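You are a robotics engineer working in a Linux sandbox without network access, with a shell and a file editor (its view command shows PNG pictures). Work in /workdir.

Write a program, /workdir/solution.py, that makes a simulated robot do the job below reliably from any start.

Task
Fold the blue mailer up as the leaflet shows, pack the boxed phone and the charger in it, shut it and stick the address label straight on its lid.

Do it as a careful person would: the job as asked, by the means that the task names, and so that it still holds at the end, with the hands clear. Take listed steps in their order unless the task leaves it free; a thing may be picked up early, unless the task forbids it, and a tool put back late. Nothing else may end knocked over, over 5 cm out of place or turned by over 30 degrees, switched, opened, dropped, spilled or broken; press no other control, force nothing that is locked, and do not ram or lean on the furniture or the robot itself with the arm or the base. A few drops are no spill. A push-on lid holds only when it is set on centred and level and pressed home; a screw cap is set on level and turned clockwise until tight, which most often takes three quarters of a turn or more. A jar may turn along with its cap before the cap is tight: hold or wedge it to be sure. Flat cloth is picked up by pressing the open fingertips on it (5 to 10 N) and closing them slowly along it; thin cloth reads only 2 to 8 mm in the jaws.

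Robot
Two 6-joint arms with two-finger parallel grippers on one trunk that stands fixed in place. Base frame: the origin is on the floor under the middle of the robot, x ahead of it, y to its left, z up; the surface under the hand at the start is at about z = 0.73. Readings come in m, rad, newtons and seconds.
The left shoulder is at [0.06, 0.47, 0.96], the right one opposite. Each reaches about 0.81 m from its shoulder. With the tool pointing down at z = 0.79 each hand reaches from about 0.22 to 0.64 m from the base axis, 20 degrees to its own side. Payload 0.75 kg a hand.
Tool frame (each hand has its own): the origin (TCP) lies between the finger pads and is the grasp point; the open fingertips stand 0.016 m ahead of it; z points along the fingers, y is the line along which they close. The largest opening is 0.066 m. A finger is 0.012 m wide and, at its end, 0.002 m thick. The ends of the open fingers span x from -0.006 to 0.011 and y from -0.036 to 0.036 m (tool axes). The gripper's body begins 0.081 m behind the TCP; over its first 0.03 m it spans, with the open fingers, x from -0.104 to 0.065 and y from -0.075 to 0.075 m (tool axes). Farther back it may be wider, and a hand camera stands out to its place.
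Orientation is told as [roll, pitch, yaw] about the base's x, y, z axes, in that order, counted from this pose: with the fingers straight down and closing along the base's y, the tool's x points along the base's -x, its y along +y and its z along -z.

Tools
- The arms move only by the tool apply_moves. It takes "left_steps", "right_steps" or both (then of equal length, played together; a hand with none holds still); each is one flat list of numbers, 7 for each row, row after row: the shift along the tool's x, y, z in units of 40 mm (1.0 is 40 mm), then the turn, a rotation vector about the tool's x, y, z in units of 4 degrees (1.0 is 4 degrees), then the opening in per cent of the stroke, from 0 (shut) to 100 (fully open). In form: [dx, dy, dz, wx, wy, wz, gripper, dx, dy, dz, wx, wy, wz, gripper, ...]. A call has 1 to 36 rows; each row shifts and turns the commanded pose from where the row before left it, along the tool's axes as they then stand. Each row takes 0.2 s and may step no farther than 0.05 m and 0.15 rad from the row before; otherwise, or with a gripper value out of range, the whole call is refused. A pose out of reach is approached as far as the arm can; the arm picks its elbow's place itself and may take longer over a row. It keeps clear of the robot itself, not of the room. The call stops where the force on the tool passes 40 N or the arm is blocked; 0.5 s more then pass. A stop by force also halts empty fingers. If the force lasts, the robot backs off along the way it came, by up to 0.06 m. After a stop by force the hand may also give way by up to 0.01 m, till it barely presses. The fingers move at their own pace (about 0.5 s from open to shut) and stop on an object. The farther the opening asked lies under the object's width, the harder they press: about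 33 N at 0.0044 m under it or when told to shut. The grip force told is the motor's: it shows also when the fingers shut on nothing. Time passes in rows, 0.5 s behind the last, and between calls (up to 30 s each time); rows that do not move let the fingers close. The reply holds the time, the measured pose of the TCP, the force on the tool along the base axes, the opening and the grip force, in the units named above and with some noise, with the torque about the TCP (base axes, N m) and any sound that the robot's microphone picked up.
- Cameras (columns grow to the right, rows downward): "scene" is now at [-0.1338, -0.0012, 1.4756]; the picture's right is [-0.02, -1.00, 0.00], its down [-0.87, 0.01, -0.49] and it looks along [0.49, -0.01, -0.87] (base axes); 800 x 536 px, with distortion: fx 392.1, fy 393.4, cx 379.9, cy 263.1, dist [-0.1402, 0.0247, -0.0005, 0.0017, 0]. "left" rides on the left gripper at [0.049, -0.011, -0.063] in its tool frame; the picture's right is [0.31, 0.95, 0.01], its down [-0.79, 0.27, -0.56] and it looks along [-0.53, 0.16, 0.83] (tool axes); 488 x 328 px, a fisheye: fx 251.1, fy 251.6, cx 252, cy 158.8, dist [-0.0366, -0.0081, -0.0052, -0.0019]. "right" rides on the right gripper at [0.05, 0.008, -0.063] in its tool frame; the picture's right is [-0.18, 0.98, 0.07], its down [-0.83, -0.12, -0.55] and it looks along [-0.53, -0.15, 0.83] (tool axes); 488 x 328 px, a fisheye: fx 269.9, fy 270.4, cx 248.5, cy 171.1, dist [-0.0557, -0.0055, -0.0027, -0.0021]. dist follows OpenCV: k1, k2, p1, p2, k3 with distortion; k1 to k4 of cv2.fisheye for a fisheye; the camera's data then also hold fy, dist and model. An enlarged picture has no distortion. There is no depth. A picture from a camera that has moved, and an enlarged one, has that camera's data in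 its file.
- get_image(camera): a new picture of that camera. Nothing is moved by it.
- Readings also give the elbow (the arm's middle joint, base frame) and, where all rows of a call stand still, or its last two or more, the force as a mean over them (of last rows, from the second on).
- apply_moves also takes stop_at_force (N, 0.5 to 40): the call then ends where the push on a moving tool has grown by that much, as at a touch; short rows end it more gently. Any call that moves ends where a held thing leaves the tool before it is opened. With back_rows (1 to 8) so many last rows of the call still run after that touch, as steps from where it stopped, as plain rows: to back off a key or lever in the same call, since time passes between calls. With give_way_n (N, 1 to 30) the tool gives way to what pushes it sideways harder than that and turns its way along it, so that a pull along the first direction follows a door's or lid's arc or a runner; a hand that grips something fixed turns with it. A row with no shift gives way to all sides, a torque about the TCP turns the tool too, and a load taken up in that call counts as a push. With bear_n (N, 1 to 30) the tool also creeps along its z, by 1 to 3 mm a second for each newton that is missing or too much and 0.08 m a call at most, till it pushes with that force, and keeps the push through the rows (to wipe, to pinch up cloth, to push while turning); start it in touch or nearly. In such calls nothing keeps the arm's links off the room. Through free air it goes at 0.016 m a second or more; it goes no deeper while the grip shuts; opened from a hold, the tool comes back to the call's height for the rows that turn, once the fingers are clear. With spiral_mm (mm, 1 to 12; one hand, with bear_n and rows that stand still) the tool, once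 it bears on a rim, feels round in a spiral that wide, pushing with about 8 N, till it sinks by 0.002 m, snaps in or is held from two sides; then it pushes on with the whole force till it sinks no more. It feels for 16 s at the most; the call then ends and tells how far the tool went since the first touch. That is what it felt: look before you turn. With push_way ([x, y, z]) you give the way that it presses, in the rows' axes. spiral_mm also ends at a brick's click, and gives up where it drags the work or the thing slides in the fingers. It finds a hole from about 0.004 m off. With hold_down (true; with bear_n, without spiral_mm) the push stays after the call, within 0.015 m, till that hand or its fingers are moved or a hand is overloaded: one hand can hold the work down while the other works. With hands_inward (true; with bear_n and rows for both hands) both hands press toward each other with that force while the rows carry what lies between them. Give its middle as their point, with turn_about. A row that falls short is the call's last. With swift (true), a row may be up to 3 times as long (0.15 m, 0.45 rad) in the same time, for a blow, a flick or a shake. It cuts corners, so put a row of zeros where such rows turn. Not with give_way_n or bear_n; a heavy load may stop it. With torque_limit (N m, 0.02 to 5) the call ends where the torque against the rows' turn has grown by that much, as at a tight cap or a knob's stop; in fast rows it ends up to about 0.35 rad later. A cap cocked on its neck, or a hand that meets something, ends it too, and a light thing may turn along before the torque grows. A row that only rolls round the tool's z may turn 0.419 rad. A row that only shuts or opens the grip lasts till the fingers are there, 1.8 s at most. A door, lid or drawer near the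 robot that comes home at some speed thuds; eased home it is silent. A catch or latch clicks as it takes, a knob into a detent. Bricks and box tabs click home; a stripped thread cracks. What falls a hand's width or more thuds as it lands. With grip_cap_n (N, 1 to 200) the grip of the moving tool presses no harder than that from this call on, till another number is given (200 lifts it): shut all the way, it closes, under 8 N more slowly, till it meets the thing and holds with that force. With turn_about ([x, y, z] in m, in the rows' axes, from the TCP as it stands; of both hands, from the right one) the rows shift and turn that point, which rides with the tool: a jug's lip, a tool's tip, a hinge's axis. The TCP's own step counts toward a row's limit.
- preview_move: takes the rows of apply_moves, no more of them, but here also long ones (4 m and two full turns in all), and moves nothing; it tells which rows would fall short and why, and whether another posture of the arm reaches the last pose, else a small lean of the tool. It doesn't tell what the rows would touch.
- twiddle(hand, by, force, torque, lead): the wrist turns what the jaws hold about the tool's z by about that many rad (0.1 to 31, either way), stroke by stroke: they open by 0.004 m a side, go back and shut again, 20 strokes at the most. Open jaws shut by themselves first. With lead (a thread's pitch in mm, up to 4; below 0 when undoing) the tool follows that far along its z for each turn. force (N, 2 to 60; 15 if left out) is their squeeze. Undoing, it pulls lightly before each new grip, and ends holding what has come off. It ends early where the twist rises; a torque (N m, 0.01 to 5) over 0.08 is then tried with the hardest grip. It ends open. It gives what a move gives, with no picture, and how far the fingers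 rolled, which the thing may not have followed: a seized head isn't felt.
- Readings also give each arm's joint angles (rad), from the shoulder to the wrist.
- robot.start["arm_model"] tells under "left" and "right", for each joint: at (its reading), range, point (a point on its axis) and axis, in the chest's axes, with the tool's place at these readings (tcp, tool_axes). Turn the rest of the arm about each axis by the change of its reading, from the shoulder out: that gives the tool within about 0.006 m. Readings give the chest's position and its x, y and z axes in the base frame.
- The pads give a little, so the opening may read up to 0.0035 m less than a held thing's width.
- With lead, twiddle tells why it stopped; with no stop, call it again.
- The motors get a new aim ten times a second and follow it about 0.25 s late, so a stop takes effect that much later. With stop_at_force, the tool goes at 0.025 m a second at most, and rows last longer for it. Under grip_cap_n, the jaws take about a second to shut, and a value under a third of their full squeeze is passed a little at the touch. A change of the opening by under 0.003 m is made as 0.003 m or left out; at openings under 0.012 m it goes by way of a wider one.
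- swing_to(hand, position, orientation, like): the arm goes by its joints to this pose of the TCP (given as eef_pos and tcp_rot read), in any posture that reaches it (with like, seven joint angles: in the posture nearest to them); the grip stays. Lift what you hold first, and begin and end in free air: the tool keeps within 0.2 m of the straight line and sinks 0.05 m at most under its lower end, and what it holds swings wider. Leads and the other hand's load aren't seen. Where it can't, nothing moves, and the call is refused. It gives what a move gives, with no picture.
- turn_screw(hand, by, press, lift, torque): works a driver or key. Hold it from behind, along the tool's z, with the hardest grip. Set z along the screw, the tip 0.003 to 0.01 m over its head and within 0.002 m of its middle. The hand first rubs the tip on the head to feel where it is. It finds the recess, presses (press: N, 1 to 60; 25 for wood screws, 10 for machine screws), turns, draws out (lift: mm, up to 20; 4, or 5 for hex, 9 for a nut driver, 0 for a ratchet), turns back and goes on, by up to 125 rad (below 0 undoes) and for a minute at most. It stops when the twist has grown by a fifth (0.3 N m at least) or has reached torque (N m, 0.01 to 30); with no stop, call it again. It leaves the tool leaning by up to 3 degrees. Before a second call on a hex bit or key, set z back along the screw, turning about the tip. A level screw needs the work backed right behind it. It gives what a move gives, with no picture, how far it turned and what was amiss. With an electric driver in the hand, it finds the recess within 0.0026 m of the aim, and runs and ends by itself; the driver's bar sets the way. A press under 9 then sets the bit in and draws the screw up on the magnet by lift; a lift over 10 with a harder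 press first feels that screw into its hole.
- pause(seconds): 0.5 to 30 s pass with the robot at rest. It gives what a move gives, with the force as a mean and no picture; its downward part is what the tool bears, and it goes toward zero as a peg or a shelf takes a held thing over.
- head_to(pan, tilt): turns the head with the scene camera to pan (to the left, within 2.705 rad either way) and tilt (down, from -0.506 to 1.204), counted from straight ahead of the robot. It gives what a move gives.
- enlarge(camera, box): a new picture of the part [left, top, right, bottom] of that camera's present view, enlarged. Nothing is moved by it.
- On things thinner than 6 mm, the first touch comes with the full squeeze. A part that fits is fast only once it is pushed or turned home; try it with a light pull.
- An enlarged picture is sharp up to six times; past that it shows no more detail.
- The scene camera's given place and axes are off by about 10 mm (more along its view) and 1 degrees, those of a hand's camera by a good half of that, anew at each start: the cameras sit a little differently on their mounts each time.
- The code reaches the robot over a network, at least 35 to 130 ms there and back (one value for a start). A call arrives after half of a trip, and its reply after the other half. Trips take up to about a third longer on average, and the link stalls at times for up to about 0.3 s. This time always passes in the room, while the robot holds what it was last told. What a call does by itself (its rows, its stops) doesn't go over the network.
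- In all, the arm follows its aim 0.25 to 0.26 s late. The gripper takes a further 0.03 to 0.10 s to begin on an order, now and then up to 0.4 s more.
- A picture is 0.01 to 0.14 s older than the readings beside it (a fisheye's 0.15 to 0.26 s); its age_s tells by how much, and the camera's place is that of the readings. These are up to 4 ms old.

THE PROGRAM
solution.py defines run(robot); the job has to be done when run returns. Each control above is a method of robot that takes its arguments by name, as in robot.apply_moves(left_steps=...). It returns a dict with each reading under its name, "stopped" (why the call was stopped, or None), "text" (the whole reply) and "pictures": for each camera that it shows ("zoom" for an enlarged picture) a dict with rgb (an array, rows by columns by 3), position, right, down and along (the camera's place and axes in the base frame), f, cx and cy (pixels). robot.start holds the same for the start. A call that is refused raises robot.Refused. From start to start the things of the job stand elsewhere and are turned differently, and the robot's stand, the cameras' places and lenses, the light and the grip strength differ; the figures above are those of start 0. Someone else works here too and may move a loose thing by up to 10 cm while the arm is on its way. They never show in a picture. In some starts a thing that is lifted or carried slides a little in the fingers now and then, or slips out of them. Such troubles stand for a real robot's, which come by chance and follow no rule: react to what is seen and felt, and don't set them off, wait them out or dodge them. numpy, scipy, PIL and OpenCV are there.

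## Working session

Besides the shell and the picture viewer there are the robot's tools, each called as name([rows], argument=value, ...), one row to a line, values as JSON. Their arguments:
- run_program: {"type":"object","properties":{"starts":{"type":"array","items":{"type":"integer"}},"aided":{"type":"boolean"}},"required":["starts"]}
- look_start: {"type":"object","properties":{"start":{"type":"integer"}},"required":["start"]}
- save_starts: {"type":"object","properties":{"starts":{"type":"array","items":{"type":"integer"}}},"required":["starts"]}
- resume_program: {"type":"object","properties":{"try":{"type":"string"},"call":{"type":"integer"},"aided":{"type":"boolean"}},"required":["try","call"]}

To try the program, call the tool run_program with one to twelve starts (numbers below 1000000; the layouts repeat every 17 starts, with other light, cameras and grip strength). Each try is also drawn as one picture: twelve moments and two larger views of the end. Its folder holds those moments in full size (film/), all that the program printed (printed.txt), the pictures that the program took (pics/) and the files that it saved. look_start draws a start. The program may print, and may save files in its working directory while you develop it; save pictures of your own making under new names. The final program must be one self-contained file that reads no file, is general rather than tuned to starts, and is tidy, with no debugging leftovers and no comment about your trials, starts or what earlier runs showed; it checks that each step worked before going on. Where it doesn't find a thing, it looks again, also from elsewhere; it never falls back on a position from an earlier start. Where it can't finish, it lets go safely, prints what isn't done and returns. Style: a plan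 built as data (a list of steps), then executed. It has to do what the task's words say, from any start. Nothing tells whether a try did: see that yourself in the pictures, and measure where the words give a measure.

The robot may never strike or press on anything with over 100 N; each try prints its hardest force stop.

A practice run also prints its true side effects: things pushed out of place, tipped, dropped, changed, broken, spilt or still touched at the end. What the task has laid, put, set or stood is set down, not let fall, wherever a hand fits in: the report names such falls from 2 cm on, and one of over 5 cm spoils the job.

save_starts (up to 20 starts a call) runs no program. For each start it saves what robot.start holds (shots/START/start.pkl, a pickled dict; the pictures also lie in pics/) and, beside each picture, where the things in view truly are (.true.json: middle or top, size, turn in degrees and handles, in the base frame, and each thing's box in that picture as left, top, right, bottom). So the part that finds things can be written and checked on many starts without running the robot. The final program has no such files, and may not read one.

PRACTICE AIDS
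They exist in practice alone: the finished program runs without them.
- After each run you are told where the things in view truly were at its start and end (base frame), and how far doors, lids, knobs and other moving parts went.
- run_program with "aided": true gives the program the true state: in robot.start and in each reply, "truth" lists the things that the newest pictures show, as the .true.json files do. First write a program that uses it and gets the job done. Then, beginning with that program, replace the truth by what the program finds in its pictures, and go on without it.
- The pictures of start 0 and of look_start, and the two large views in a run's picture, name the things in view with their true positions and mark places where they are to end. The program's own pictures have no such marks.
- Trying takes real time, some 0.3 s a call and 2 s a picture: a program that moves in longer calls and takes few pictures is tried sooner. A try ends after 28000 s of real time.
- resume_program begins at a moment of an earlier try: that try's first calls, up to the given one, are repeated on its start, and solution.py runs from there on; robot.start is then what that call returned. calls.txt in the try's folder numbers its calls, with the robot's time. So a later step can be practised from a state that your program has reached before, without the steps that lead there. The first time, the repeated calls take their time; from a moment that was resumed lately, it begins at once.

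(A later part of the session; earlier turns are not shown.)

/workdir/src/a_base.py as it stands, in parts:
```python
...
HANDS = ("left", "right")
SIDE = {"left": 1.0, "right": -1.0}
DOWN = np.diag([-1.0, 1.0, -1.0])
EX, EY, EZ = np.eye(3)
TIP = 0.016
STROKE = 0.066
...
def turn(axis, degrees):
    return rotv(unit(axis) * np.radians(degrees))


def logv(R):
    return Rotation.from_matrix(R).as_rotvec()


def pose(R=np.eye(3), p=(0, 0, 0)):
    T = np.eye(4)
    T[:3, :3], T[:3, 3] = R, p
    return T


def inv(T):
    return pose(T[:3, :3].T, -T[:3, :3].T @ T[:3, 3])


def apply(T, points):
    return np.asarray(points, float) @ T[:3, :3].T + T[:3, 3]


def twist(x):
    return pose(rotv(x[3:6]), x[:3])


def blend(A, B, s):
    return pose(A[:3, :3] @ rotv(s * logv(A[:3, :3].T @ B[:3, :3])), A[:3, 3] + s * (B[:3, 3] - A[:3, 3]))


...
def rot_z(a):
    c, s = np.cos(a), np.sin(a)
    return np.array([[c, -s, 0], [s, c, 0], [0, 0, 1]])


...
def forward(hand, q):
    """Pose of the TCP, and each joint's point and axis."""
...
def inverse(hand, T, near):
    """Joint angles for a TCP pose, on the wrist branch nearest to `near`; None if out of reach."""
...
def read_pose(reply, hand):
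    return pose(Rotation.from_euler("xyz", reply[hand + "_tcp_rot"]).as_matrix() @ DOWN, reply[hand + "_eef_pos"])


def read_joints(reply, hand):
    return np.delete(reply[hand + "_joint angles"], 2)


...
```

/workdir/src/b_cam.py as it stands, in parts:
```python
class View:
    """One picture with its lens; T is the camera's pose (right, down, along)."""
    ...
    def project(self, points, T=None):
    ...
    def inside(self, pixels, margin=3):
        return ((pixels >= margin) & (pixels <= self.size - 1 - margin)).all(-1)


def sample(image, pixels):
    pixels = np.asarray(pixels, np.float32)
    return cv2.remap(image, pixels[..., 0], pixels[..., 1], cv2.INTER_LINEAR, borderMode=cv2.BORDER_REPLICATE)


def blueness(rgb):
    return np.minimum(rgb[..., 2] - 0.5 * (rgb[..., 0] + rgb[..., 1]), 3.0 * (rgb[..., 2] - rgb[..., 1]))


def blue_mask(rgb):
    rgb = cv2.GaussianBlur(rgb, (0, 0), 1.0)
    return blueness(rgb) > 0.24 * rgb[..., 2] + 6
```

View /workdir/pics/a.png

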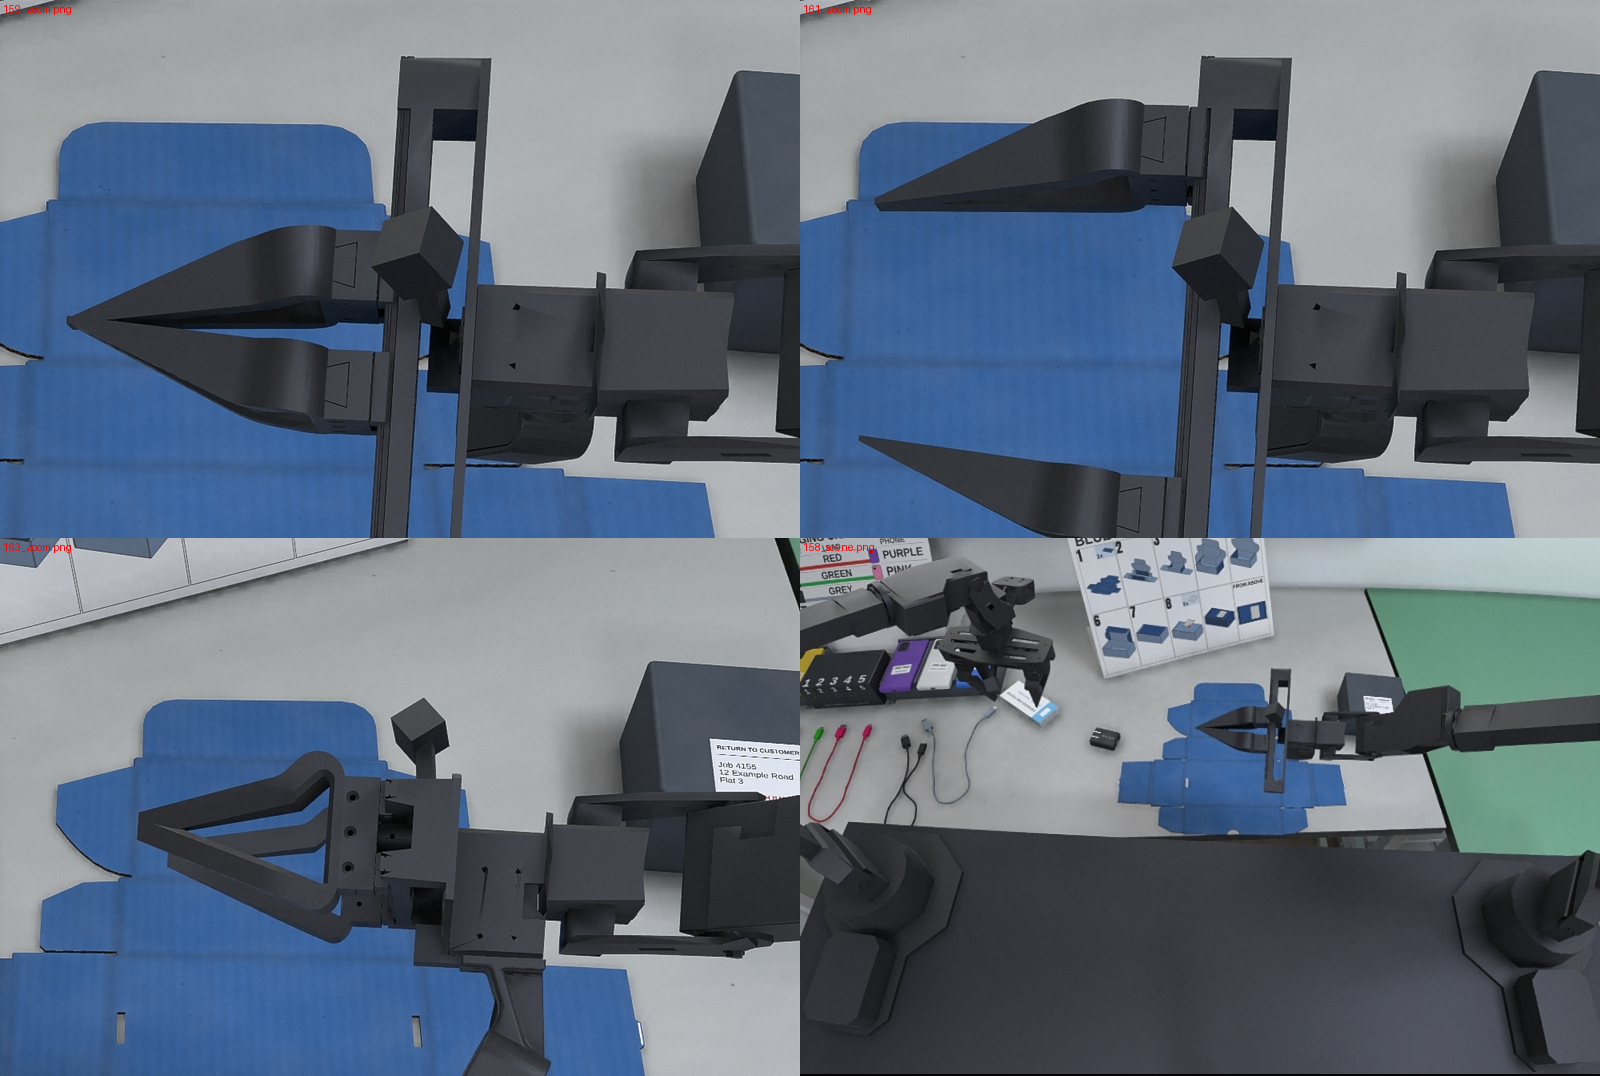

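```bash
cd /workdir
cat > mkout.py <<'E'
exec(open('src/a_base.py').read()+open('src/b_cam.py').read()+open('exp/blank.py').read())
E
cat > src/c_arms.py <<'E'


class Trouble(Exception):
    pass


def gravity_load(hand, q):
    T, points, axes = forward(hand, q)
    load = np.zeros(6)
    for mass, centre, n in ((0.8, 0.4 * points[1] + 0.6 * points[2], 2), (0.9, 0.4 * points[2] + 0.6 * points[3], 3),
                            (0.8, points[3] + 0.08 * T[:3, 2], 6)):
        arm = centre - points[:n]
        load[:n] += 9.81 * mass * (arm[:, 0] * axes[:n, 1] - arm[:, 1] * axes[:n, 0])
    return load


class Arm:
    """What is known of one arm: its command, the errors of its encoders and camera, and its lag."""

    LAG = np.array([[0.6, -3.4, 0, 0], [0.8, -9.3, 3.05, -1.35], [-2, -5, 2.5, -1.4],
                    [-1, -4.5, 0, 0], [-2, -6, 0, 0], [0.5, -5, 0, 0]]) / 1000
    LAG_SPREAD = np.array([[1, 1.5, 0.01, 0.01], [3, 4, 0.6, 0.5], [3, 3, 0.8, 0.6],
                           [1.5, 2, 3, 1], [1.5, 2, 3, 1], [1.5, 2, 0.01, 0.01]]) / 1000

    def __init__(self, hand):
        self.hand = hand
        self.offsets = np.zeros(6)
        self.mount = np.zeros(6)
        self.way = np.zeros(6)
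        self.lag = self.LAG.copy()
        self.lags_seen = []
        self.opening = STROKE
        self.command = self.goal = self.q = None

    def lag_terms(self, q, way):
        load = gravity_load(self.hand, q)
        return np.column_stack([np.ones(6), way, load, way * np.abs(load)])

    def learn_lag(self, reply):
        q = inverse(self.hand, read_pose(reply, self.hand), read_joints(reply, self.hand))
        asked = inverse(self.hand, self.command, read_joints(reply, self.hand))
        if q is None or asked is None or abs(q[4]) < 0.3:
            return
        self.lags_seen.append((self.lag_terms(self.q, self.way), q - asked))
        terms, seen = (np.array(x) for x in zip(*self.lags_seen))
        for j in range(6):
            weight = (np.abs(terms[:, j, 1]) > 0.99) / 0.003
            A = np.vstack([terms[:, j] * weight[:, None], np.diag(1 / self.LAG_SPREAD[j])])
            b = np.concatenate([seen[:, j] * weight, self.LAG[j] / self.LAG_SPREAD[j]])
            self.lag[j] = np.linalg.lstsq(A, b, rcond=None)[0]

    def command_for(self, T):
        """Advance the goal to the true pose T and give the pose that has to be commanded for it."""
        q = inverse(self.hand, T, self.q)
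        if q is None:
            raise Trouble(f"the {self.hand} hand can't reach {np.round(T[:3, 3], 3)}")
        self.way = np.clip(self.way + (q - self.q) / 0.002, -1, 1)
        self.q, self.goal = q, T
        return forward(self.hand, q - self.offsets - (self.lag_terms(q, self.way) * self.lag).sum(1))[0]


class Body:
    """Moves the hands along true poses and takes pictures with true camera poses."""

    def __init__(self, robot):
        self.robot = robot
        self.reply = robot.start
        self.arms = {hand: Arm(hand) for hand in HANDS}
        self.head_error = np.zeros(6)
        self.sounds = []

    def call(self, name, **arguments):
        self.reply = getattr(self.robot, name)(**arguments)
        return self.reply

    def joints(self, hand):
        coarse = read_joints(self.reply, hand)
        fine = inverse(hand, read_pose(self.reply, hand), coarse)
        return fine if fine is not None and np.abs(fine - coarse).max() < 0.01 else coarse

    def where(self, hand):
        return forward(hand, self.joints(hand) + self.arms[hand].offsets)[0]

    def resync(self, hand):
        arm = self.arms[hand]
        arm.command = read_pose(self.reply, hand)
        arm.q, arm.goal, arm.way = self.joints(hand) + arm.offsets, self.where(hand), np.zeros(6)

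    def swing(self, hand, T, near=None):
        arm = self.arms[hand]
        before = self.joints(hand) + arm.offsets
        arm.q = inverse(hand, T, np.array([0.5, 0, 1.5, 0, 1.2, 0]) if near is None else near)
        arm.way = np.sign(arm.q - before)
        arm.command = arm.command_for(T)
        self.call("swing_to", hand=hand, position=arm.command[:3, 3].tolist(), like=np.insert(arm.q, 2, 0).tolist(),
                  orientation=Rotation.from_matrix(arm.command[:3, :3] @ DOWN).as_euler("xyz").tolist())

    def move(self, paths, step=0.02, grip=None, rest=0, **options):
        """Follow the waypoints of one or both hands; gives the reason of a stop, or None."""
        paths = {hand: [path] if isinstance(path, np.ndarray) else path for hand, path in paths.items()}
        arms = [self.arms[hand] for hand in paths]
        for hand, opening in (grip or {}).items():
            self.arms[hand].opening = opening
        rows = {hand: [] for hand in paths}

        def count(starts, ends, shift, angle):
            return int(np.ceil(max(max(np.linalg.norm(B[:3, 3] - A[:3, 3]) / shift, 1e-6,
                                       np.linalg.norm(logv(A[:3, :3].T @ B[:3, :3])) / angle)
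                                   for A, B in zip(starts, ends))))

        for i in range(max(map(len, paths.values())) + rest):
            starts, ends = [arm.goal for arm in arms], [path[min(i, len(path) - 1)] for path in paths.values()]
            n = count(starts, ends, step, min(0.13, 0.03 + 6 * step))
            for k in range(1, n + 1):
                old = [arm.command for arm in arms]
                new = [arm.command_for(blend(A, B, k / n)) for arm, A, B in zip(arms, starts, ends)]
                parts = count(old, new, 0.048, 0.147)
                for arm, A, B in zip(arms, old, new):
                    for part in range(1, parts + 1):
                        D = inv(arm.command) @ blend(A, B, part / parts)
                        arm.command = blend(A, B, part / parts)
                        rows[arm.hand].append([*D[:3, 3] / 0.04, *np.degrees(logv(D[:3, :3])) / 4,
                                               100 * arm.opening / STROKE])
        for first in range(0, len(rows[arms[0].hand]), 36):
            steps = {hand + "_steps": np.ravel(rows[hand][first:first + 36]).tolist() for hand in rows}
            stopped = self.call("apply_moves", **steps, **options)["stopped"]
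            if stopped:
                for hand in paths:
                    self.resync(hand)
                return stopped
        return None

    def look(self, camera, box=None):
        if box is None:
            view = View(self.robot.get_image(camera=camera)["pictures"][camera])
        else:
            view = View(self.robot.enlarge(camera=camera, box=[int(v) for v in box])["pictures"]["zoom"])
        view.camera, view.told = camera, view.T
        if camera in HANDS:
            view.q, view.told = self.joints(camera), inv(read_pose(self.reply, camera)) @ view.T
        view.T = self.camera_pose(view)
        return view

    def camera_pose(self, view):
        if view.camera == "scene":
            return view.told @ twist(self.head_error)
        arm = self.arms[view.camera]
        return forward(view.camera, view.q + arm.offsets)[0] @ view.told @ twist(arm.mount)
E
cat > src/d_blank.py <<'E'


from scipy import ndimage
CARD = 0.003
HALF_OUTLINE = np.array([
    (-99, 0), (-100.5, 5.5), (-104.5, 9.5), (-110, 11), (-110, 90), (-108.3, 90), (-106.8, 112.3), (-92.1, 136.8),
    (-58, 136.8), (-54.7, 133), (-54.7, 91), (-53, 91), (-53, 152.3), (-49.2, 152.3), (-49, 159), (-45.9, 215.1),
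    (-11, 215.1), (11, 215.1), (45.9, 215.1), (49, 159), (49.2, 152.3), (53, 152.3), (53, 91), (54.7, 91), (54.7, 133),
    (58, 136.8), (92.1, 136.8), (106.8, 112.3), (108.3, 90), (110, 90), (110, 82.5), (111.5, 82.5), (115.3, 94.6),
    (121.4, 105.4), (131.2, 115.3), (142.5, 124.3), (155.5, 131.8), (185.5, 131.8), (203.2, 82.9), (209.5, 82.9),
    (209.5, 77.7), (241.5, 77.7), (249.6, 75.5), (256.4, 70.6), (261, 63.5), (262.6, 56), (262.6, 0)]) / 1000
OUTLINE = np.vstack([HALF_OUTLINE, HALF_OUTLINE[-2:0:-1] * [1, -1]])


def outline_samples():
    points, along = [], []
    for a, b in zip(OUTLINE, np.roll(OUTLINE, -1, 0)):
        length, (x, y) = np.linalg.norm(b - a), np.abs(a + b) / 2
        if length < 0.006 or x < 0.002 or (0.052 < x < 0.056 and y < 0.125):
            continue
        n = max(1, int((length - 0.003) / 0.004))
        for s in 0.0015 + (np.arange(n) + 0.5) / n * (length - 0.003):
            points.append([*a + (b - a) * s / length, CARD])
            along.append([*(b - a) / length, 0])
    return np.array(points), np.array(along), np.cross(EZ, along)


RIM, RIM_ALONG, RIM_OUT = outline_samples()


def outline_distance_map():
    filled = cv2.fillPoly(np.zeros((1000, 1000), np.uint8), [np.round(OUTLINE * 1000 + 500).astype(np.int32)], 1)
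    filled = cv2.morphologyEx(filled, cv2.MORPH_CLOSE, np.ones((3, 3), np.uint8))
    return (ndimage.distance_transform_edt(1 - filled) - ndimage.distance_transform_edt(filled)) / 1000


OUTLINE_DISTANCE = outline_distance_map()


def flat_pose(x, y, z, yaw):
    return pose(rot_z(yaw), (x, y, z))


def yaw_of(T):
    return np.arctan2(T[1, 0], T[0, 0])


def find_blank(view, z):
    """Rough pose of the flat blank from the blue in a picture, and the share of it that was seen."""
    cell, half = 0.004, 75
    xs, ys = np.arange(-0.25, 1.05, cell), np.arange(-0.8, 0.8, cell)
    pixels = view.project(np.stack([*np.meshgrid(xs, ys), np.full((len(ys), len(xs)), z)], -1))
    blue = sample(blue_mask(view.rgb).astype(np.float32), pixels) * view.inside(pixels)
    best = (-1, None)
    for yaw in np.radians(np.arange(-180, 180, 3)):
        corners = np.round(OUTLINE @ rot_z(yaw)[:2, :2].T / cell + half).astype(np.int32)
        shape = cv2.fillPoly(np.zeros((2 * half + 1,) * 2, np.float32), [corners], 1)
        scores = cv2.matchTemplate(blue, 2 * shape - cv2.dilate(shape, np.ones((9, 9))), cv2.TM_CCORR) / shape.sum()
        _, score, _, (i, j) = cv2.minMaxLoc(scores)
        if score > best[0]:
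            best = (score, flat_pose(xs[i + half], ys[j + half], z, yaw))
    return best[1], best[0]


def rim_edges(view, T, reach):
    """Where the blank's rim really shows near where a camera at T (in the blank's frame) should see it."""
    at = view.project(RIM, T)
    tangent = view.project(RIM + 1e-4 * RIM_ALONG, T) - at
    normal = tangent[:, ::-1] * [-1, 1] / (np.linalg.norm(tangent, axis=1, keepdims=True) + 1e-12)
    normal *= np.sign((normal * (view.project(RIM + 1e-4 * RIM_OUT, T) - at)).sum(1, keepdims=True))
    steps = np.arange(-reach - 4, reach + 4.01, 0.5)
    colours = sample(view.rgb, at[:, None] + steps[:, None] * normal[:, None])
    blue = blueness(colours)
    fall = -ndimage.gaussian_filter1d(blue, 2, axis=1, order=1)
    i, k = np.arange(len(at)), fall[:, 8:-8].argmax(1) + 8
    a, b, c = fall[i, k - 1], fall[i, k], fall[i, k + 1]
    shift = steps[k] + 0.5 * np.clip(0.5 * (a - c) / (a - 2 * b + c - 1e-9), -1, 1)
    good = (view.inside(at, 8) & (blue[i, k - 6] > 0.2 * colours[i, k - 6, 2] + 6) & (b >= np.maximum(a, c))
            & (blue[i, k + 7] < 0.5 * blue[i, k - 6]) & (colours[i, k + 8, 0] > 1.3 * colours[i, k - 6, 0] + 10))
    return RIM[good], (at + normal * shift[:, None])[good], normal[good]


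def edge_errors(view, T, edges):
    points, pixels, normals = edges
    return ((view.project(points, T) - pixels) * normals).sum(1)


def match_blank(view, blank):
    """The blank's rim as this picture shows it, or None if it doesn't show enough of it."""
    T = inv(blank) @ view.T
    mask = cv2.morphologyEx(blue_mask(view.rgb).astype(np.uint8), cv2.MORPH_CLOSE, np.ones((3, 3), np.uint8))
    contours = [c[:, 0] for c in cv2.findContours(mask, cv2.RETR_EXTERNAL, cv2.CHAIN_APPROX_NONE)[0]
                if cv2.contourArea(c) > 1500]
    if not contours:
        return None
    pixels = np.vstack(contours)[::3]
    beside = cv2.dilate(view.rgb[..., 0], np.ones((9, 9), np.uint8))[pixels[:, 1], pixels[:, 0]]
    pixels = pixels[view.inside(pixels) & (beside > 1.4 * np.median(view.rgb[..., 0][mask > 0]) + 15)]
    if len(pixels) < 40:
        return None
    rays = view.rays(pixels)
    scale = [0.01] * 3 + [0.05] * 3

    def off_outline(x):
        C = T @ twist(x)
        way = rays @ C[:3, :3].T
        far = (CARD - C[2, 3]) / np.minimum(way[:, 2], -0.05)
        hits = (C[:3, 3] + way * far[:, None]) * 1000 + 500
        off = ndimage.map_coordinates(OUTLINE_DISTANCE, [hits[:, 1], hits[:, 0]], order=1, mode="nearest")
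        return np.concatenate([off / far * view.f[0] * np.sqrt(np.abs(way[:, 2])), x[:3] / 0.003, x[3:] / 0.02])

    x = np.zeros(6)
    for tolerance in (25, 10, 3, 1):
        x = least_squares(off_outline, x, loss="cauchy", f_scale=tolerance, x_scale=scale, max_nfev=25).x
    T = T @ twist(x)
    for reach in (5, 3, 2):
        edges = rim_edges(view, T, reach)
        if len(edges[0]) < 40:
            return None
        fit = least_squares(lambda x: edge_errors(view, T @ twist(x), edges), np.zeros(6), loss="cauchy",
                            f_scale=0.6, x_scale=scale, max_nfev=25)
        T = T @ twist(fit.x)
    good = np.abs(fit.fun) < 1.2
    return tuple(part[good] for part in edges) if good.mean() > 0.75 else None


def calibrate(body, sightings, blank):
    """Fit the encoders' offsets, the cameras' seats and the blank's pose to all pictures of the blank."""
    spread = np.concatenate([np.radians([0.7, 0.5, 0.6, 2.5, 1.5, 1.5]), [0.005] * 3, np.radians([0.5] * 3)] * 2
                            + [[0.008] * 3, np.radians([0.8] * 3)])

    def take(x):
        for i, hand in enumerate(HANDS):
            body.arms[hand].offsets, body.arms[hand].mount = x[12 * i:12 * i + 6], x[12 * i + 6:12 * i + 12]
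        body.head_error = x[24:30]
        return flat_pose(*x[30:])

    def errors(x):
        back = inv(take(x))
        return np.concatenate([edge_errors(view, back @ body.camera_pose(view), edges) / 2
                               for view, edges in sightings] + [x[:30] / spread])

    now = np.concatenate([part for arm in body.arms.values() for part in (arm.offsets, arm.mount)]
                         + [body.head_error, blank[:3, 3], [yaw_of(blank)]])
    fit = least_squares(errors, now, x_scale=0.01, max_nfev=15)
    return take(fit.x), 2 * np.median(np.abs(fit.fun[:-30]))
E
cat > exp/dev.py <<'E'


import pickle, sys, os, copy, traceback
np.set_printoptions(suppress=True, linewidth=220, precision=1)
SHORT={'front wall':'FW','back wall':'BW','lid':'LID','tuck flap':'TF'}
for _s in HANDS:
    for _a,_b in (('front ear','fe'),('back ear','be'),('outer wall','ow'),('wall top','wt'),('inner wall','iw'),('lid wing','wg')): SHORT[_s+' '+_a]=_s[0].upper()+_b
class Spy:
    def __init__(s,robot): s.r=robot; s.start=robot.start; s.Refused=robot.Refused; s.n=0; s.truth={}; s.fresh={}; s.note(robot.start)
    def note(s,r):
        for t in r.get('truth') or []: s.truth[t['name']]=t; s.fresh[t['name']]=t
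    def __getattr__(s,name):
        def f(**k):
            s.n+=1
            if name not in('get_image','enlarge'): s.fresh={}
            r=getattr(s.r,name)(**k); s.note(r)
            if r.get('stopped'): print('   STOP',s.n,r['stopped'][:150])
            for line in r['text'].split('\n'):
                key=line.split(':')[0]
                if name not in('get_image','enlarge') and not key.startswith(('left_','right_','left joints','right joints','chest','head pan','stopped')) and key!='t': print('   TEXT',s.n,line[:200])
            return r
        return f
def angles(spy):
    out=[]
    for n,t in spy.fresh.items():
        if 'now' in t and n.startswith('blue mailer'): out.append((list(SHORT).index(n[12:]) if n[12:] in SHORT else 3,'%s %.0f'%(SHORT.get(n[12:],n[12:]),t['now']+0.01)))
    m=spy.fresh.get('blue mailer')
    return ' '.join(o for _,o in sorted(out))+(' | %s y%.0f t%s'%(m['centre'],m['yaw']+90,m['tilt']) if m else '')
def report(body,B,tag,hands=HANDS):
    s=''
    for h in hands:
        W=body.where(h); G=body.arms[h].goal; tip=apply(inv(B)@W,[0,0,TIP])*1000
        s+=' %s tip%s e%s F%s'%(h[0].upper(),tip,tip-apply(inv(B)@G,[0,0,TIP])*1000,np.round(np.array(body.reply[h+'_force'])@B[:3,:3]).astype(int))
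    print('#%d'%body.robot.n,tag,s,angles(body.robot))
def checkpoint(body,name,extra):
    r=body.robot; body.robot=None; pickle.dump((body,extra,r.n,r.truth),open('ck_%s.pkl'%name,'wb')); body.robot=r; print('CHECKPOINT',name,'call',r.n,'t',body.reply['t'])
def restore(spy,path):
    body,extra,spy.n,spy.truth=pickle.load(open('/workdir/runs/'+path,'rb')); body.robot=spy; return body,extra
def run(robot):
    sys.stdout=open('out.txt','w',buffering=1)
    try: main(Spy(robot))
    except Exception: traceback.print_exc(file=sys.stdout)
def lean(azimuth,tilt,spin):
    """hand leans (body away from tip) toward azimuth; spin = azimuth of tool x when upright"""
    a=np.radians(azimuth)
    return turn((-np.sin(a),np.cos(a),0),tilt)@rot_z(np.radians(spin+180))@DOWN
def tp(B,tip,R,at=(0,0,TIP)):
    return B@pose(R,np.array(tip)/1000-R@np.array(at))
def zoom(body,B,centre=(0.04,0,0.04),half=0.24):
    u=body.wide.project(apply(B,centre)); w=half*body.wide.f[0]/0.87
    return body.look('scene',[u[0]-w,u[1]-w*.67,u[0]+w,u[1]+w*.67])
E
cat > exp/e3.py <<'E'
def main(robot):
    body=Body(robot)
    for h in HANDS: body.swing(h,pose(DOWN,(0.3,0.36*SIDE[h],0.98)))
    body.call('head_to',pan=0,tilt=0.95)
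    body.wide=v=body.look('scene'); B,sc=find_blank(v,0.73); print(B[:3,3]*1000,np.degrees(yaw_of(B)),sc)
    v=zoom(body,B,(0.06,0,0),0.29); S=[(v,match_blank(v,B))]; B,e=calibrate(body,S,B); print(B[:3,3]*1000,np.degrees(yaw_of(B)),e)
    C=pose(p=B[:3,3]); raw=[]
    for p,az,tilt,spin in [((50,150,170),0,10,180),((70,150,110),0,25,180),((20,170,100),90,5,140),((40,140,130),180,25,100),((80,150,90),0,0,80),((40,150,120),180,25,30),((0,140,100),30,30,90),((0,130,120),100,15,200)]:
        body.move({h:tp(C,np.array(p)*[1,SIDE[h],1],lean(az*SIDE[h],tilt,spin*SIDE[h])) for h in HANDS},step=0.03,rest=2)
        for h in HANDS:
            body.arms[h].learn_lag(body.reply); v=body.look(h); m=match_blank(v,B); raw.append(v)
            if m is not None: S.append((v,m))
        report(body,C,'cal')
    B,e=calibrate(body,S,B); print(len(S),[len(m[0]) for v,m in S],B[:3,3]*1000,np.degrees(yaw_of(B)),e)
    for a in body.arms.values(): print(np.degrees(a.offsets),a.mount[:3]*1000,np.degrees(a.mount[3:]),a.lag[1:3].ravel()*1000)
    body.move({h:tp(B,(0,170*SIDE[h],120),lean(0,0,150*SIDE[h])) for h in HANDS},step=0.03); report(body,B,'ready')
    pickle.dump([v.__dict__ for v in raw],open('raw.pkl','wb'))
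    checkpoint(body,'cal',B)
E
cat > build.sh <<'E'
#!/bin/bash
cd /workdir; cat src/*.py exp/dev.py "$@" > solution.py; python3 -m py_compile solution.py
E
chmod +x build.sh; ./build.sh exp/e3.py
```

```text
(no output)
```

run_program(starts=[8], aided=true)

```text
start 8: the program ran to its end; ended at 30 s after 30 calls; force stops 0; side effects: none; picture: runs/005_start8/film.png
truly, at the start (base frame, m): blue mailer middle [0.338, 0.002, 0.728], turned -83.0 degrees; boxed phone middle [0.522, 0.42, 0.735], turned -39.0 degrees; blue mailer inside top [0.342, 0.002, 0.73], turned -83.0 degrees; charger middle [0.52, 0.267, 0.736], turned -76.0 degrees; address label middle [0.505, -0.302, 0.802], turned -90.0 degrees; blue mailer left inner wall middle [0.315, 0.188, 0.728], turned to -0.0 degrees (shut 90.0, open 0.0); blue mailer left wall top middle [0.319, 0.156, 0.728], turned to -0.0 degrees (shut 90.0, open 0.0); blue mailer left outer wall middle [0.323, 0.124, 0.728], turned to -0.0 degrees (shut 90.0, open 0.0); blue mailer left back ear middle [0.403, 0.123, 0.728], turned to 0.0 degrees (shut 90.0, open 0.0); blue mailer left lid wing middle [0.484, 0.124, 0.728], turned to 0.0 degrees (shut 90.0, open 0.0); blue mailer left front ear middle [0.245, 0.103, 0.728], turned to -0.0 degrees (shut 90.0, open 0.0); blue mailer back wall middle [0.418, 0.012, 0.728], turned to -0.0 degrees (shut 90.0, open 0.0); blue mailer right front ear middle [0.273, -0.12, 0.728], turned to -0.0 degrees (shut 90.0, open 0.0); blue mailer front wall middle [0.258, -0.008, 0.728], turned to 0.0 degrees (shut 90.0, open 0.0); blue mailer right outer wall middle [0.353, -0.12, 0.728], turned to -0.0 degrees (shut 90.0, open 0.0); blue mailer lid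 middle [0.497, 0.021, 0.728], turned to -0.0 degrees (shut 90.0, open 0.0)
truly, at the end (base frame, m): blue mailer middle [0.338, 0.002, 0.728], turned -83.0 degrees; boxed phone middle [0.522, 0.42, 0.735], turned -39.0 degrees; blue mailer inside top [0.342, 0.002, 0.73], turned -83.0 degrees; charger middle [0.52, 0.267, 0.736], turned -76.0 degrees; address label middle [0.505, -0.302, 0.802], turned -90.0 degrees; blue mailer right inner wall middle [0.361, -0.185, 0.728], turned to -0.0 degrees (shut 90.0, open 0.0); blue mailer right wall top middle [0.357, -0.153, 0.728], turned to -0.0 degrees (shut 90.0, open 0.0); blue mailer left inner wall middle [0.315, 0.188, 0.728], turned to -0.0 degrees (shut 90.0, open 0.0); blue mailer left wall top middle [0.319, 0.156, 0.728], turned to -0.0 degrees (shut 90.0, open 0.0); blue mailer right outer wall middle [0.353, -0.12, 0.728], turned to -0.0 degrees (shut 90.0, open 0.0); blue mailer left outer wall middle [0.323, 0.124, 0.728], turned to -0.0 degrees (shut 90.0, open 0.0); blue mailer right front ear middle [0.273, -0.12, 0.728], turned to -0.0 degrees (shut 90.0, open 0.0); blue mailer left back ear middle [0.403, 0.123, 0.728], turned to 0.0 degrees (shut 90.0, open 0.0); blue mailer right back ear middle [0.431, -0.1, 0.728], turned to 0.0 degrees (shut 90.0, open 0.0); blue mailer left front ear middle [0.245, 0.103, 0.728], turned to -0.0 degrees (shut 90.0, open 0.0); blue mailer left lid wing middle [0.484, 0.124, 0.728], turned to 0.0 degrees (shut 90.0, open 0.0)
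truly, parts that move: blue mailer left inner wall turns from 90 (shut) to 0 (open) degrees: -0 at the start, -0 to -0 on the way, -0 at the end; blue mailer left wall top turns from 90 (shut) to 0 (open) degrees: -0 at the start, -0 to -0 on the way, -0 at the end; blue mailer left outer wall turns from 90 (shut) to 0 (open) degrees: -0 at the start, -0 to -0 on the way, -0 at the end; blue mailer left back ear turns from 90 (shut) to 0 (open) degrees: 0 at the start, 0 to 0 on the way, 0 at the end; blue mailer left lid wing turns from 90 (shut) to 0 (open) degrees: 0 at the start, 0 to 0 on the way, 0 at the end; blue mailer left front ear turns from 90 (shut) to 0 (open) degrees: -0 at the start, -0 to -0 on the way, -0 at the end; blue mailer back wall turns from 90 (shut) to 0 (open) degrees: -0 at the start, -0 to -0 on the way, -0 at the end; blue mailer right front ear turns from 90 (shut) to 0 (open) degrees: -0 at the start, -0 to -0 on the way, -0 at the end
```

```bash
cd /workdir; cat $(ls -d runs/* | tail -1)/out.txt | cut -c1-250
```

```text
[330.   8. 730.] 6.000000000000001 0.9041709303855896
[328.1   1.4 748.9] 7.214080841790584 0.19710577202824547
#8 cal  L tip[ 49.7 149.9 172.7] e[-0.3 -0.1  2.7] F[-6  6 -2] R tip[  50.7 -147.9  172.1] e[0.7 2.1 2.1] F[-4 -3 -1] Lfe 0 Lbe 0 Low 0 Lwt 0 Liw 0 Lwg 0 Rfe 0 Rbe 0 Row 0 Rwt 0 Riw 0 | [0.338, 0.002, 0.728] y7 t0
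#11 cal  L tip[ 68.1 150.9 108.8] e[-1.9  0.9 -1.2] F[-6  5  0] R tip[  70.4 -150.7  110.7] e[ 0.4 -0.7  0.7] F[-5 -4  1] BW 0 Lbe 0 Low 0 Lwt 0 Liw 0 Lwg 0 Rbe 0 Row 0 Rwt 0 Riw 0 Rwg 0 | [0.338, 0.002, 0.728] y7 t0
#14 cal  L tip[ 19.3 171.4  99.2] e[-0.7  1.4 -0.8] F[ 5 -4 -1] R tip[  18.6 -171.6   98.2] e[-1.4 -1.6 -1.8] F[ 3  3 -1] Lfe 0 Lbe 0 Low 0 Lwt 0 Liw 0 Lwg 0 Rfe 0 Rbe 0 Row 0 Rwt 0 Riw 0 | [0.338, 0.002, 0.728] y7 t0
#17 cal  L tip[ 39.7 139.5 130.1] e[-0.3 -0.5  0.1] F[ 4 -4 -1] R tip[  39.8 -141.1  130.4] e[-0.2 -1.1  0.4] F[ 3  4 -1] Lfe 0 Lbe 0 Low 0 Lwt 0 Liw 0 Lwg 0 Rfe 0 Rbe 0 Row 0 Rwt 0 Riw 0 | [0.338, 0.002, 0.728] y7 t0
#20 cal  L tip[ 81.  147.7  88.6] e[ 1.  -2.3 -1.4] F[-4  5  0] R tip[  77.9 -151.9   89.5] e[-2.1 -1.9 -0.5] F[-4 -4  1] BW 0 Lbe 0 Low 0 Lwt 0 Liw 0 Lwg 0 Rbe 0 Row 0 Rwt 0 Riw 0 Rwg 0 | [0.338, 0.002, 0.728] y7 t0
#23 cal  L tip[ 40.5 148.5 119.9] e[ 0.5 -1.5 -0.1] F[ 3 -5 -2] R tip[  40.3 -150.5  121.3] e[ 0.3 -0.5  1.3] F[ 3  4 -2] Lfe 0 Lbe 0 Low 0 Lwt 0 Liw 0 Lwg 0 Rfe 0 Rbe 0 Row 0 Rwt 0 Riw 0 | [0.338, 0.002, 0.728] y7 t0
#26 cal  L tip[ -0.7 141.2  98.7] e[-0.7  1.2 -1.3] F[0 0 1] R tip[   1.  -140.8   99.8] e[ 1.  -0.8 -0.2] F[-1  0  1] Lfe 0 Lbe 0 Low 0 Lwt 0 Liw 0 Lwg 0 Rfe 0 Rbe 0 Row 0 Rwt 0 Riw 0 | [0.338, 0.002, 0.728] y7 t0
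#29 cal  L tip[  0.1 131.  120.4] e[0.1 1.  0.4] F[ 0  0 -4] R tip[  -0.7 -131.5  118.8] e[-0.7 -1.5 -1.2] F[ 2  1 -2] FW 0 Lfe 0 Lbe 0 Low 0 Lwt 0 Liw 0 Rfe 0 Rbe 0 Row 0 Rwt 0 Riw 0 | [0.338, 0.002, 0.728] y7 t0
17 [266, 155, 139, 123, 105, 202, 188, 194, 197, 221, 193, 223, 200, 210, 192, 165, 147] [338.5   1.  727.9] 6.677908745685648 0.16673309599790004
[-0.3  0.  -0.3  1.5 -0.3 -1.6] [ -2.2  -0.8 -11.6] [ 0.  -0.3  0.1] [ 1.  -9.7  2.9 -1.5 -1.5 -5.   2.5 -1.4]
[-0.9  0.2 -0.5  2.   1.2 -0.8] [1.3 2.3 9. ] [-0.3  0.3  0. ] [ 0.7 -8.5  3.1 -1.3 -2.7 -2.1  2.2 -0.9]
#30 ready  L tip[  0.  170.1 121.7] e[0.  0.1 1.7] F[-1  3  2] R tip[  -0.8 -170.4  120.8] e[-0.8 -0.4  0.8] F[-4 -3  0] Lfe 0 Lbe 0 Low 0 Lwt 0 Liw 0 Lwg 0 Rfe 0 Rbe 0 Row 0 Rwt 0 Riw 0 | [0.338, 0.002, 0.728] y7 t0
Traceback (most recent call last):
  File "solution.py", line 517, in run
    try: main(Spy(robot))
         ~~~~^^^^^^^^^^^^
  File "solution.py", line 545, in main
    checkpoint(body,'cal',B)
    ~~~~~~~~~~^^^^^^^^^^^^^^
  File "solution.py", line 512, in checkpoint
    r=body.robot; body.robot=None; pickle.dump((body,extra,r.n,r.truth),open('ck_%s.pkl'%name,'wb')); body.robot=r; print('CHECKPOINT',name,'call',r.n,'t',body.reply['t'])
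                                   ~~~~~~~~~~~^^^^^^^^^^^^^^^^^^^^^^^^^^^^^^^^^^^^^^^^^^^^^^^^^^^^^^
_pickle.PicklingError: Can't pickle <class '<run_path>.Body'>: import of module '<run_path>' failed
```

```bash
cd /workdir; python3 - <<'E'
s=open('exp/dev.py').read()
a=s.index('def checkpoint'); b=s.index('def run(robot)')
s=s[:a]+'''class _P(pickle.Pickler):
    def persistent_id(s,o):
        if isinstance(o,type) and globals().get(o.__name__) is o and o.__module__==Spy.__module__: return o.__name__
class _U(pickle.Unpickler):
    def persistent_load(s,n): return globals()[n]
def dump(o,path):
    with open(path,'wb') as f: _P(f).dump(o)
def load(path): return _U(open(path,'rb')).load()
def checkpoint(body,name,extra):
    r=body.robot; body.robot=None; dump((body,extra,r.n,r.truth),'ck_%s.pkl'%name); body.robot=r; print('CHECKPOINT',name,'call',r.n,'t',body.reply['t'])
def restore(spy,path):
    body,extra,spy.n,spy.truth=load('/workdir/runs/'+path); body.robot=spy; return body,extra
'''+s[b:]
open('exp/dev.py','w').write(s)
E
cat > last.sh <<'E'
#!/bin/bash
cd /workdir; d=$(ls -dt runs/* | head -1); echo $d; cat $d/out.txt | cut -c1-${1:-230}
E
chmod +x last.sh
cat >> exp/e3.py <<'E'
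    body.move({'left':tp(B,(0,60,20),lean(90,10,90))},grip={'left':0.0})
    for z in (6,4,2,0,-2):
        body.move({'left':tp(B,(0,60,z),lean(90,10,90))},step=0.004); report(body,B,'hold',['left'])
    R=lean(-90,40,180); at=(0.002,-0.034,TIP)
    body.move({'right':tp(B,(25,-228,20),R,at)})
    def rep(tag):
        body.look('right'); print('   f',apply(inv(B)@body.where('right'),at)*1000,end=' '); report(body,B,tag,['right'])
    for z in (4,2,0,-2):
        body.move({'right':tp(B,(25,-228,z),R,at)},step=0.004); report(body,B,z,['right'])
    for y in (-218,-214,-211,-208):
        body.move({'right':tp(B,(25,y,-1),R,at)},step=0.002); rep(y)
    for y,z in ((-208,5),(-208,12),(-206,20),(-200,30),(-190,40),(-170,50),(-150,60)):
        body.move({'right':tp(B,(25,y,z),R,at)},step=0.003); rep((y,z))
    zoom(body,B)
E
sed -i "/report(body,C,'cal')/d" exp/e3.py; ./build.sh exp/e3.py
```

```text
(no output)
```

run_program(starts=[8], aided=true)

```text
start 8: the program ran to its end; ended at 59 s after 64 calls; force stops 0; side effects: post box is still touched; picture: runs/006_start8/film.png
truly, at the start (base frame, m): blue mailer middle [0.338, 0.002, 0.728], turned -83.0 degrees; boxed phone middle [0.522, 0.42, 0.735], turned -39.0 degrees; blue mailer inside top [0.342, 0.002, 0.73], turned -83.0 degrees; charger middle [0.52, 0.267, 0.736], turned -76.0 degrees; address label middle [0.505, -0.302, 0.802], turned -90.0 degrees; blue mailer left inner wall middle [0.315, 0.188, 0.728], turned to -0.0 degrees (shut 90.0, open 0.0); blue mailer left wall top middle [0.319, 0.156, 0.728], turned to -0.0 degrees (shut 90.0, open 0.0); blue mailer left outer wall middle [0.323, 0.124, 0.728], turned to -0.0 degrees (shut 90.0, open 0.0); blue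 mailer left back ear middle [0.403, 0.123, 0.728], turned to 0.0 degrees (shut 90.0, open 0.0); blue mailer left lid wing middle [0.484, 0.124, 0.728], turned to 0.0 degrees (shut 90.0, open 0.0); blue mailer left front ear middle [0.245, 0.103, 0.728], turned to -0.0 degrees (shut 90.0, open 0.0); blue mailer back wall middle [0.418, 0.012, 0.728], turned to -0.0 degrees (shut 90.0, open 0.0); blue mailer right front ear middle [0.273, -0.12, 0.728], turned to -0.0 degrees (shut 90.0, open 0.0); blue mailer front wall middle [0.258, -0.008, 0.728], turned to 0.0 degrees (shut 90.0, open 0.0); blue mailer right outer wall middle [0.353, -0.12, 0.728], turned to -0.0 degrees (shut 90.0, open 0.0); blue mailer lid middle [0.497, 0.021, 0.728], turned to -0.0 degrees (shut 90.0, open 0.0)
truly, at the end (base frame, m): blue mailer middle [0.338, 0.001, 0.728], turned -83.0 degrees; boxed phone middle [0.522, 0.42, 0.735], turned -39.0 degrees; blue mailer inside top [0.342, 0.001, 0.73], turned -83.0 degrees; charger middle [0.52, 0.267, 0.736], turned -76.0 degrees; address label middle [0.505, -0.302, 0.802], turned -90.0 degrees; blue mailer left outer wall middle [0.323, 0.123, 0.728], turned to 0.0 degrees (shut 90.0, open 0.0); blue mailer right outer wall middle [0.354, -0.121, 0.729], turned to 0.5 degrees (shut 90.0, open 0.0); blue mailer right wall top middle [0.358, -0.154, 0.729], turned to 0.0 degrees (shut 90.0, open 0.0); blue mailer left wall top middle [0.319, 0.155, 0.728], turned to -0.0 degrees (shut 90.0, open 0.0); blue mailer left back ear middle [0.403, 0.122, 0.728], turned to 0.0 degrees (shut 90.0, open 0.0); blue mailer left front ear middle [0.245, 0.102, 0.728], turned to 0.0 degrees (shut 90.0, open 0.0); blue mailer front wall middle [0.258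, -0.009, 0.728], turned to 0.0 degrees (shut 90.0, open 0.0); blue mailer back wall middle [0.419, 0.011, 0.728], turned to -0.0 degrees (shut 90.0, open 0.0); blue mailer right inner wall middle [0.362, -0.186, 0.729], turned to 0.1 degrees (shut 90.0, open 0.0); blue mailer right back ear middle [0.431, -0.101, 0.728], turned to 0.0 degrees (shut 90.0, open 0.0); blue mailer left inner wall middle [0.315, 0.187, 0.728], turned to -0.0 degrees (shut 90.0, open 0.0)
truly, parts that move: blue mailer left inner wall turns from 90 (shut) to 0 (open) degrees: -0 at the start, -0 to -0 on the way, -0 at the end; blue mailer left wall top turns from 90 (shut) to 0 (open) degrees: -0 at the start, -0 to -0 on the way, -0 at the end; blue mailer left outer wall turns from 90 (shut) to 0 (open) degrees: -0 at the start, -0 to -0 on the way, 0 at the end; blue mailer left back ear turns from 90 (shut) to 0 (open) degrees: 0 at the start, 0 to 0 on the way, 0 at the end; blue mailer left lid wing turns from 90 (shut) to 0 (open) degrees: 0 at the start, 0 to 0 on the way, 0 at the end; blue mailer left front ear turns from 90 (shut) to 0 (open) degrees: -0 at the start, -0 to -0 on the way, 0 at the end; blue mailer back wall turns from 90 (shut) to 0 (open) degrees: -0 at the start, -0 to -0 on the way, -0 at the end; blue mailer right front ear turns from 90 (shut) to 0 (open) degrees: -0 at the start, -0 to -0 on the way, -0 at the end
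```

```bash
cd /workdir; ./last.sh
```

```text
runs/006_start8
[330.   8. 730.] 6.000000000000001 0.9039907455444336
[328.1   1.4 748.9] 7.213439063605894 0.17875811335916744
17 [266, 157, 140, 122, 105, 203, 191, 193, 196, 219, 192, 223, 197, 209, 192, 166, 145] [338.4   2.  728.1] 6.71233365427064 0.22299856797688133
[-0.3 -0.1 -0.2  1.4 -0.3 -1.7] [ -2.4  -1.  -11.8] [-0.1 -0.3  0. ] [ 1.4 -8.8  2.8 -1.5 -1.5 -5.1  2.6 -1.4]
[-0.8  0.2 -0.6  2.1  1.2 -0.9] [1.1 2.6 9.1] [-0.2  0.3  0.1] [ 0.5 -8.9  3.1 -1.2 -2.5 -1.7  2.2 -0.8]
#30 ready  L tip[  0.6 169.4 122.1] e[ 0.6 -0.6  2.1] F[1 0 2] R tip[  -1.1 -170.   120.9] e[-1.1  0.   0.9] F[-3 -2  0] Lfe 0 Lbe 0 Low 0 Lwt 0 Liw 0 Lwg 0 Rfe 0 Rbe 0 Row 0 Rwt 0 Riw 0 | [0.338, 0.002, 0.728] y7 t0
CHECKPOINT cal call 30 t 30.1
#32 hold  L tip[-0.  58.2  6.5] e[-0.  -1.8  0.5] F[-2  4  2] FW 0 BW 0 Lfe 0 Lbe 0 Low 0 Lwt 0 Liw 0 Lwg 0 Row 0 Rwt 0 Riw 0 | [0.338, 0.002, 0.728] y7 t0
#33 hold  L tip[ 0.2 57.7  4.4] e[ 0.2 -2.3  0.4] F[-1  3  2] FW 0 BW 0 Lfe 0 Lbe 0 Low 0 Lwt 0 Liw 0 Lwg 0 Row 0 Rwt 0 Riw 0 | [0.338, 0.002, 0.728] y7 t0
#34 hold  L tip[ 0.4 57.4  3.4] e[ 0.4 -2.6  1.4] F[-2  3  4] FW 0 BW 0 Lfe 0 Lbe 0 Low 0 Lwt 0 Liw 0 Lwg 0 Row 0 Rwt 0 Riw 0 | [0.338, 0.001, 0.728] y7 t0
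#35 hold  L tip[ 0.5 57.   3.4] e[ 0.5 -3.   3.4] F[-1  3  4] FW 0 BW 0 Lfe 0 Lbe 0 Low 0 Lwt 0 Liw 0 Lwg 0 Row 0 Rwt 0 Riw 0 | [0.338, 0.001, 0.728] y7 t0
#36 hold  L tip[ 0.6 56.9  3.3] e[ 0.6 -3.1  5.3] F[-3  7 10] FW 0 BW 0 Lfe 0 Lbe 0 Low 0 Lwt 0 Liw 0 Lwg 0 Row 0 Rwt 0 Riw 0 | [0.338, 0.001, 0.728] y7 t0
#38 4  R tip[  25.9 -203.7   25.6] e[-1.1 -1.7 -0.3] F[-3 -1  2] FW 0 BW 0 Lfe 0 Lbe 0 Low 0 Lwt 0 Liw 0 Rbe 0 Row 0 Rwt 0 Riw 0 | [0.338, 0.001, 0.728] y7 t0
#39 2  R tip[  26.2 -203.7   22.8] e[-0.8 -1.8 -1. ] F[-4 -1  2] FW 0 BW 0 Lfe 0 Lbe 0 Low 0 Lwt 0 Liw 0 Rbe 0 Row 0 Rwt 0 Riw 0 | [0.338, 0.001, 0.728] y7 t0
#40 0  R tip[  26.3 -203.7   21.5] e[-0.7 -1.8 -0.3] F[-4 -2  2] FW 0 BW 0 Lfe 0 Lbe 0 Low 0 Lwt 0 Liw 0 Rbe 0 Row 0 Rwt 0 Riw 0 | [0.338, 0.001, 0.728] y7 t0
#41 -2  R tip[  26.4 -203.8   21.3] e[-0.6 -1.8  1.5] F[-4 -4  6] FW 0 BW 0 Lfe 0 Lbe 0 Low 0 Lwt 0 Liw 0 Rbe 0 Row 0 Rwt 0 Riw 0 | [0.338, 0.001, 0.728] y7 t0
   f [  26.8 -225.7   -0.6] #43 -218  R tip[  29.7 -199.7   21.2] e[ 2.7 -7.7  0.4] F[ -7 -15  18] FW 0 BW 0 Lfe 0 Lbe 0 Low 0 Lwt 0 Liw 0 Rbe 0 Row 0 Rwt 0 Riw 0 | [0.338, 0.001, 0.728] y7 t0
   f [  27.1 -222.8   -0.6] #45 -214  R tip[  30.  -196.8   21.2] e[ 3.  -8.8  0.3] F[ -6 -13  14] FW 0 BW 0 Lfe 0 Lbe 0 Low 0 Lwt 0 Liw 0 Rbe 0 Row 0 Rwt 0 Riw 0 | [0.338, 0.001, 0.728] y7 t0
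   f [  27.4 -222.    -0.8] #47 -211  R tip[  30.5 -195.9   21. ] e[  3.5 -11.    0.1] F[ -8 -16  18] FW 0 BW 0 Lfe 0 Lbe 0 Low 0 Lwt 0 Liw 0 Rbe 0 Row 0 Rwt 0 Riw 0 | [0.338, 0.001, 0.728] y7 t0
   f [  27.9 -220.    -0.7] #49 -208  R tip[  31.  -194.    21.1] e[  4.  -12.    0.2] F[ -7 -16  18] FW 0 BW 0 Lfe 0 Lbe 0 Low 0 Lwt 0 Liw 0 Rbe 0 Row 0 Rwt 0 Riw 0 | [0.338, 0.001, 0.728] y7 t0
   f [  26.6 -216.     0.7] #51 (-208, 5)  R tip[  28.8 -189.7   22.2] e[ 1.8 -7.7 -4.6] F[ 5 -6 -4] FW 0 BW 0 Lfe 0 Lbe 0 Low 0 Lwt 0 Liw 0 Rbe 0 Row 1 Rwt 0 Riw 0 | [0.338, 0.001, 0.728] y7 t0
   f [  26.9 -215.5    7.9] #53 (-208, 12)  R tip[  29.1 -189.3   29.5] e[ 2.1 -7.3 -4.3] F[ 3 -5 -3] FW 0 BW 0 Lfe 0 Lbe 0 Low 0 Lwt 0 Liw 0 Rbe 0 Row 1 Rwt 3 Riw 3 | [0.338, 0.001, 0.728] y7 t0
   f [  22.6 -206.9   18.6] #55 (-206, 20)  R tip[  24.5 -180.7   40.3] e[-2.5 -0.8 -1.6] F[ 3  1 -2] FW 0 BW 0 Lfe 0 Lbe 0 Low 0 Lwt 0 Liw 0 Rbe 0 Row 1 Rwt 0 Riw 0 | [0.338, 0.001, 0.728] y7 t0
   f [  21.4 -200.6   27.2] #57 (-200, 30)  R tip[  23.5 -174.4   48.9] e[-3.5 -0.5 -3. ] F[-1  0 -3] FW 0 BW 0 Lfe 0 Lbe 0 Low 0 Lwt 0 Liw 0 Rbe 0 Row 1 Rwt 0 Riw 0 | [0.338, 0.001, 0.728] y7 t0
   f [  21.3 -190.7   38. ] #59 (-190, 40)  R tip[  23.5 -164.5   59.6] e[-3.5 -0.5 -2.3] F[ 0 -1 -3] FW 0 BW 0 Lfe 0 Lbe 0 Low 0 Lwt 0 Liw 0 Rbe 0 Row 1 Rwt 0 Riw 0 | [0.338, 0.001, 0.728] y7 t0
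   f [  22.2 -171.6   47.8] #61 (-170, 50)  R tip[  24.2 -145.4   69.6] e[-2.8 -1.5 -2.3] F[ 0 -1 -2] FW 0 BW 0 Lfe 0 Lbe 0 Low 0 Lwt 0 Liw 0 Rbe 0 Row 1 Rwt 0 Riw 0 | [0.338, 0.001, 0.728] y7 t0
   f [  22.5 -151.6   57.6] #63 (-150, 60)  R tip[  24.5 -125.4   79.2] e[-2.5 -1.4 -2.6] F[ 0  0 -4] FW 0 BW 0 Lfe 0 Lbe 0 Low 0 Lwt 0 Liw 0 Rbe 0 Row 1 Rwt 0 Riw 0 | [0.338, 0.001, 0.728] y7 t0
```

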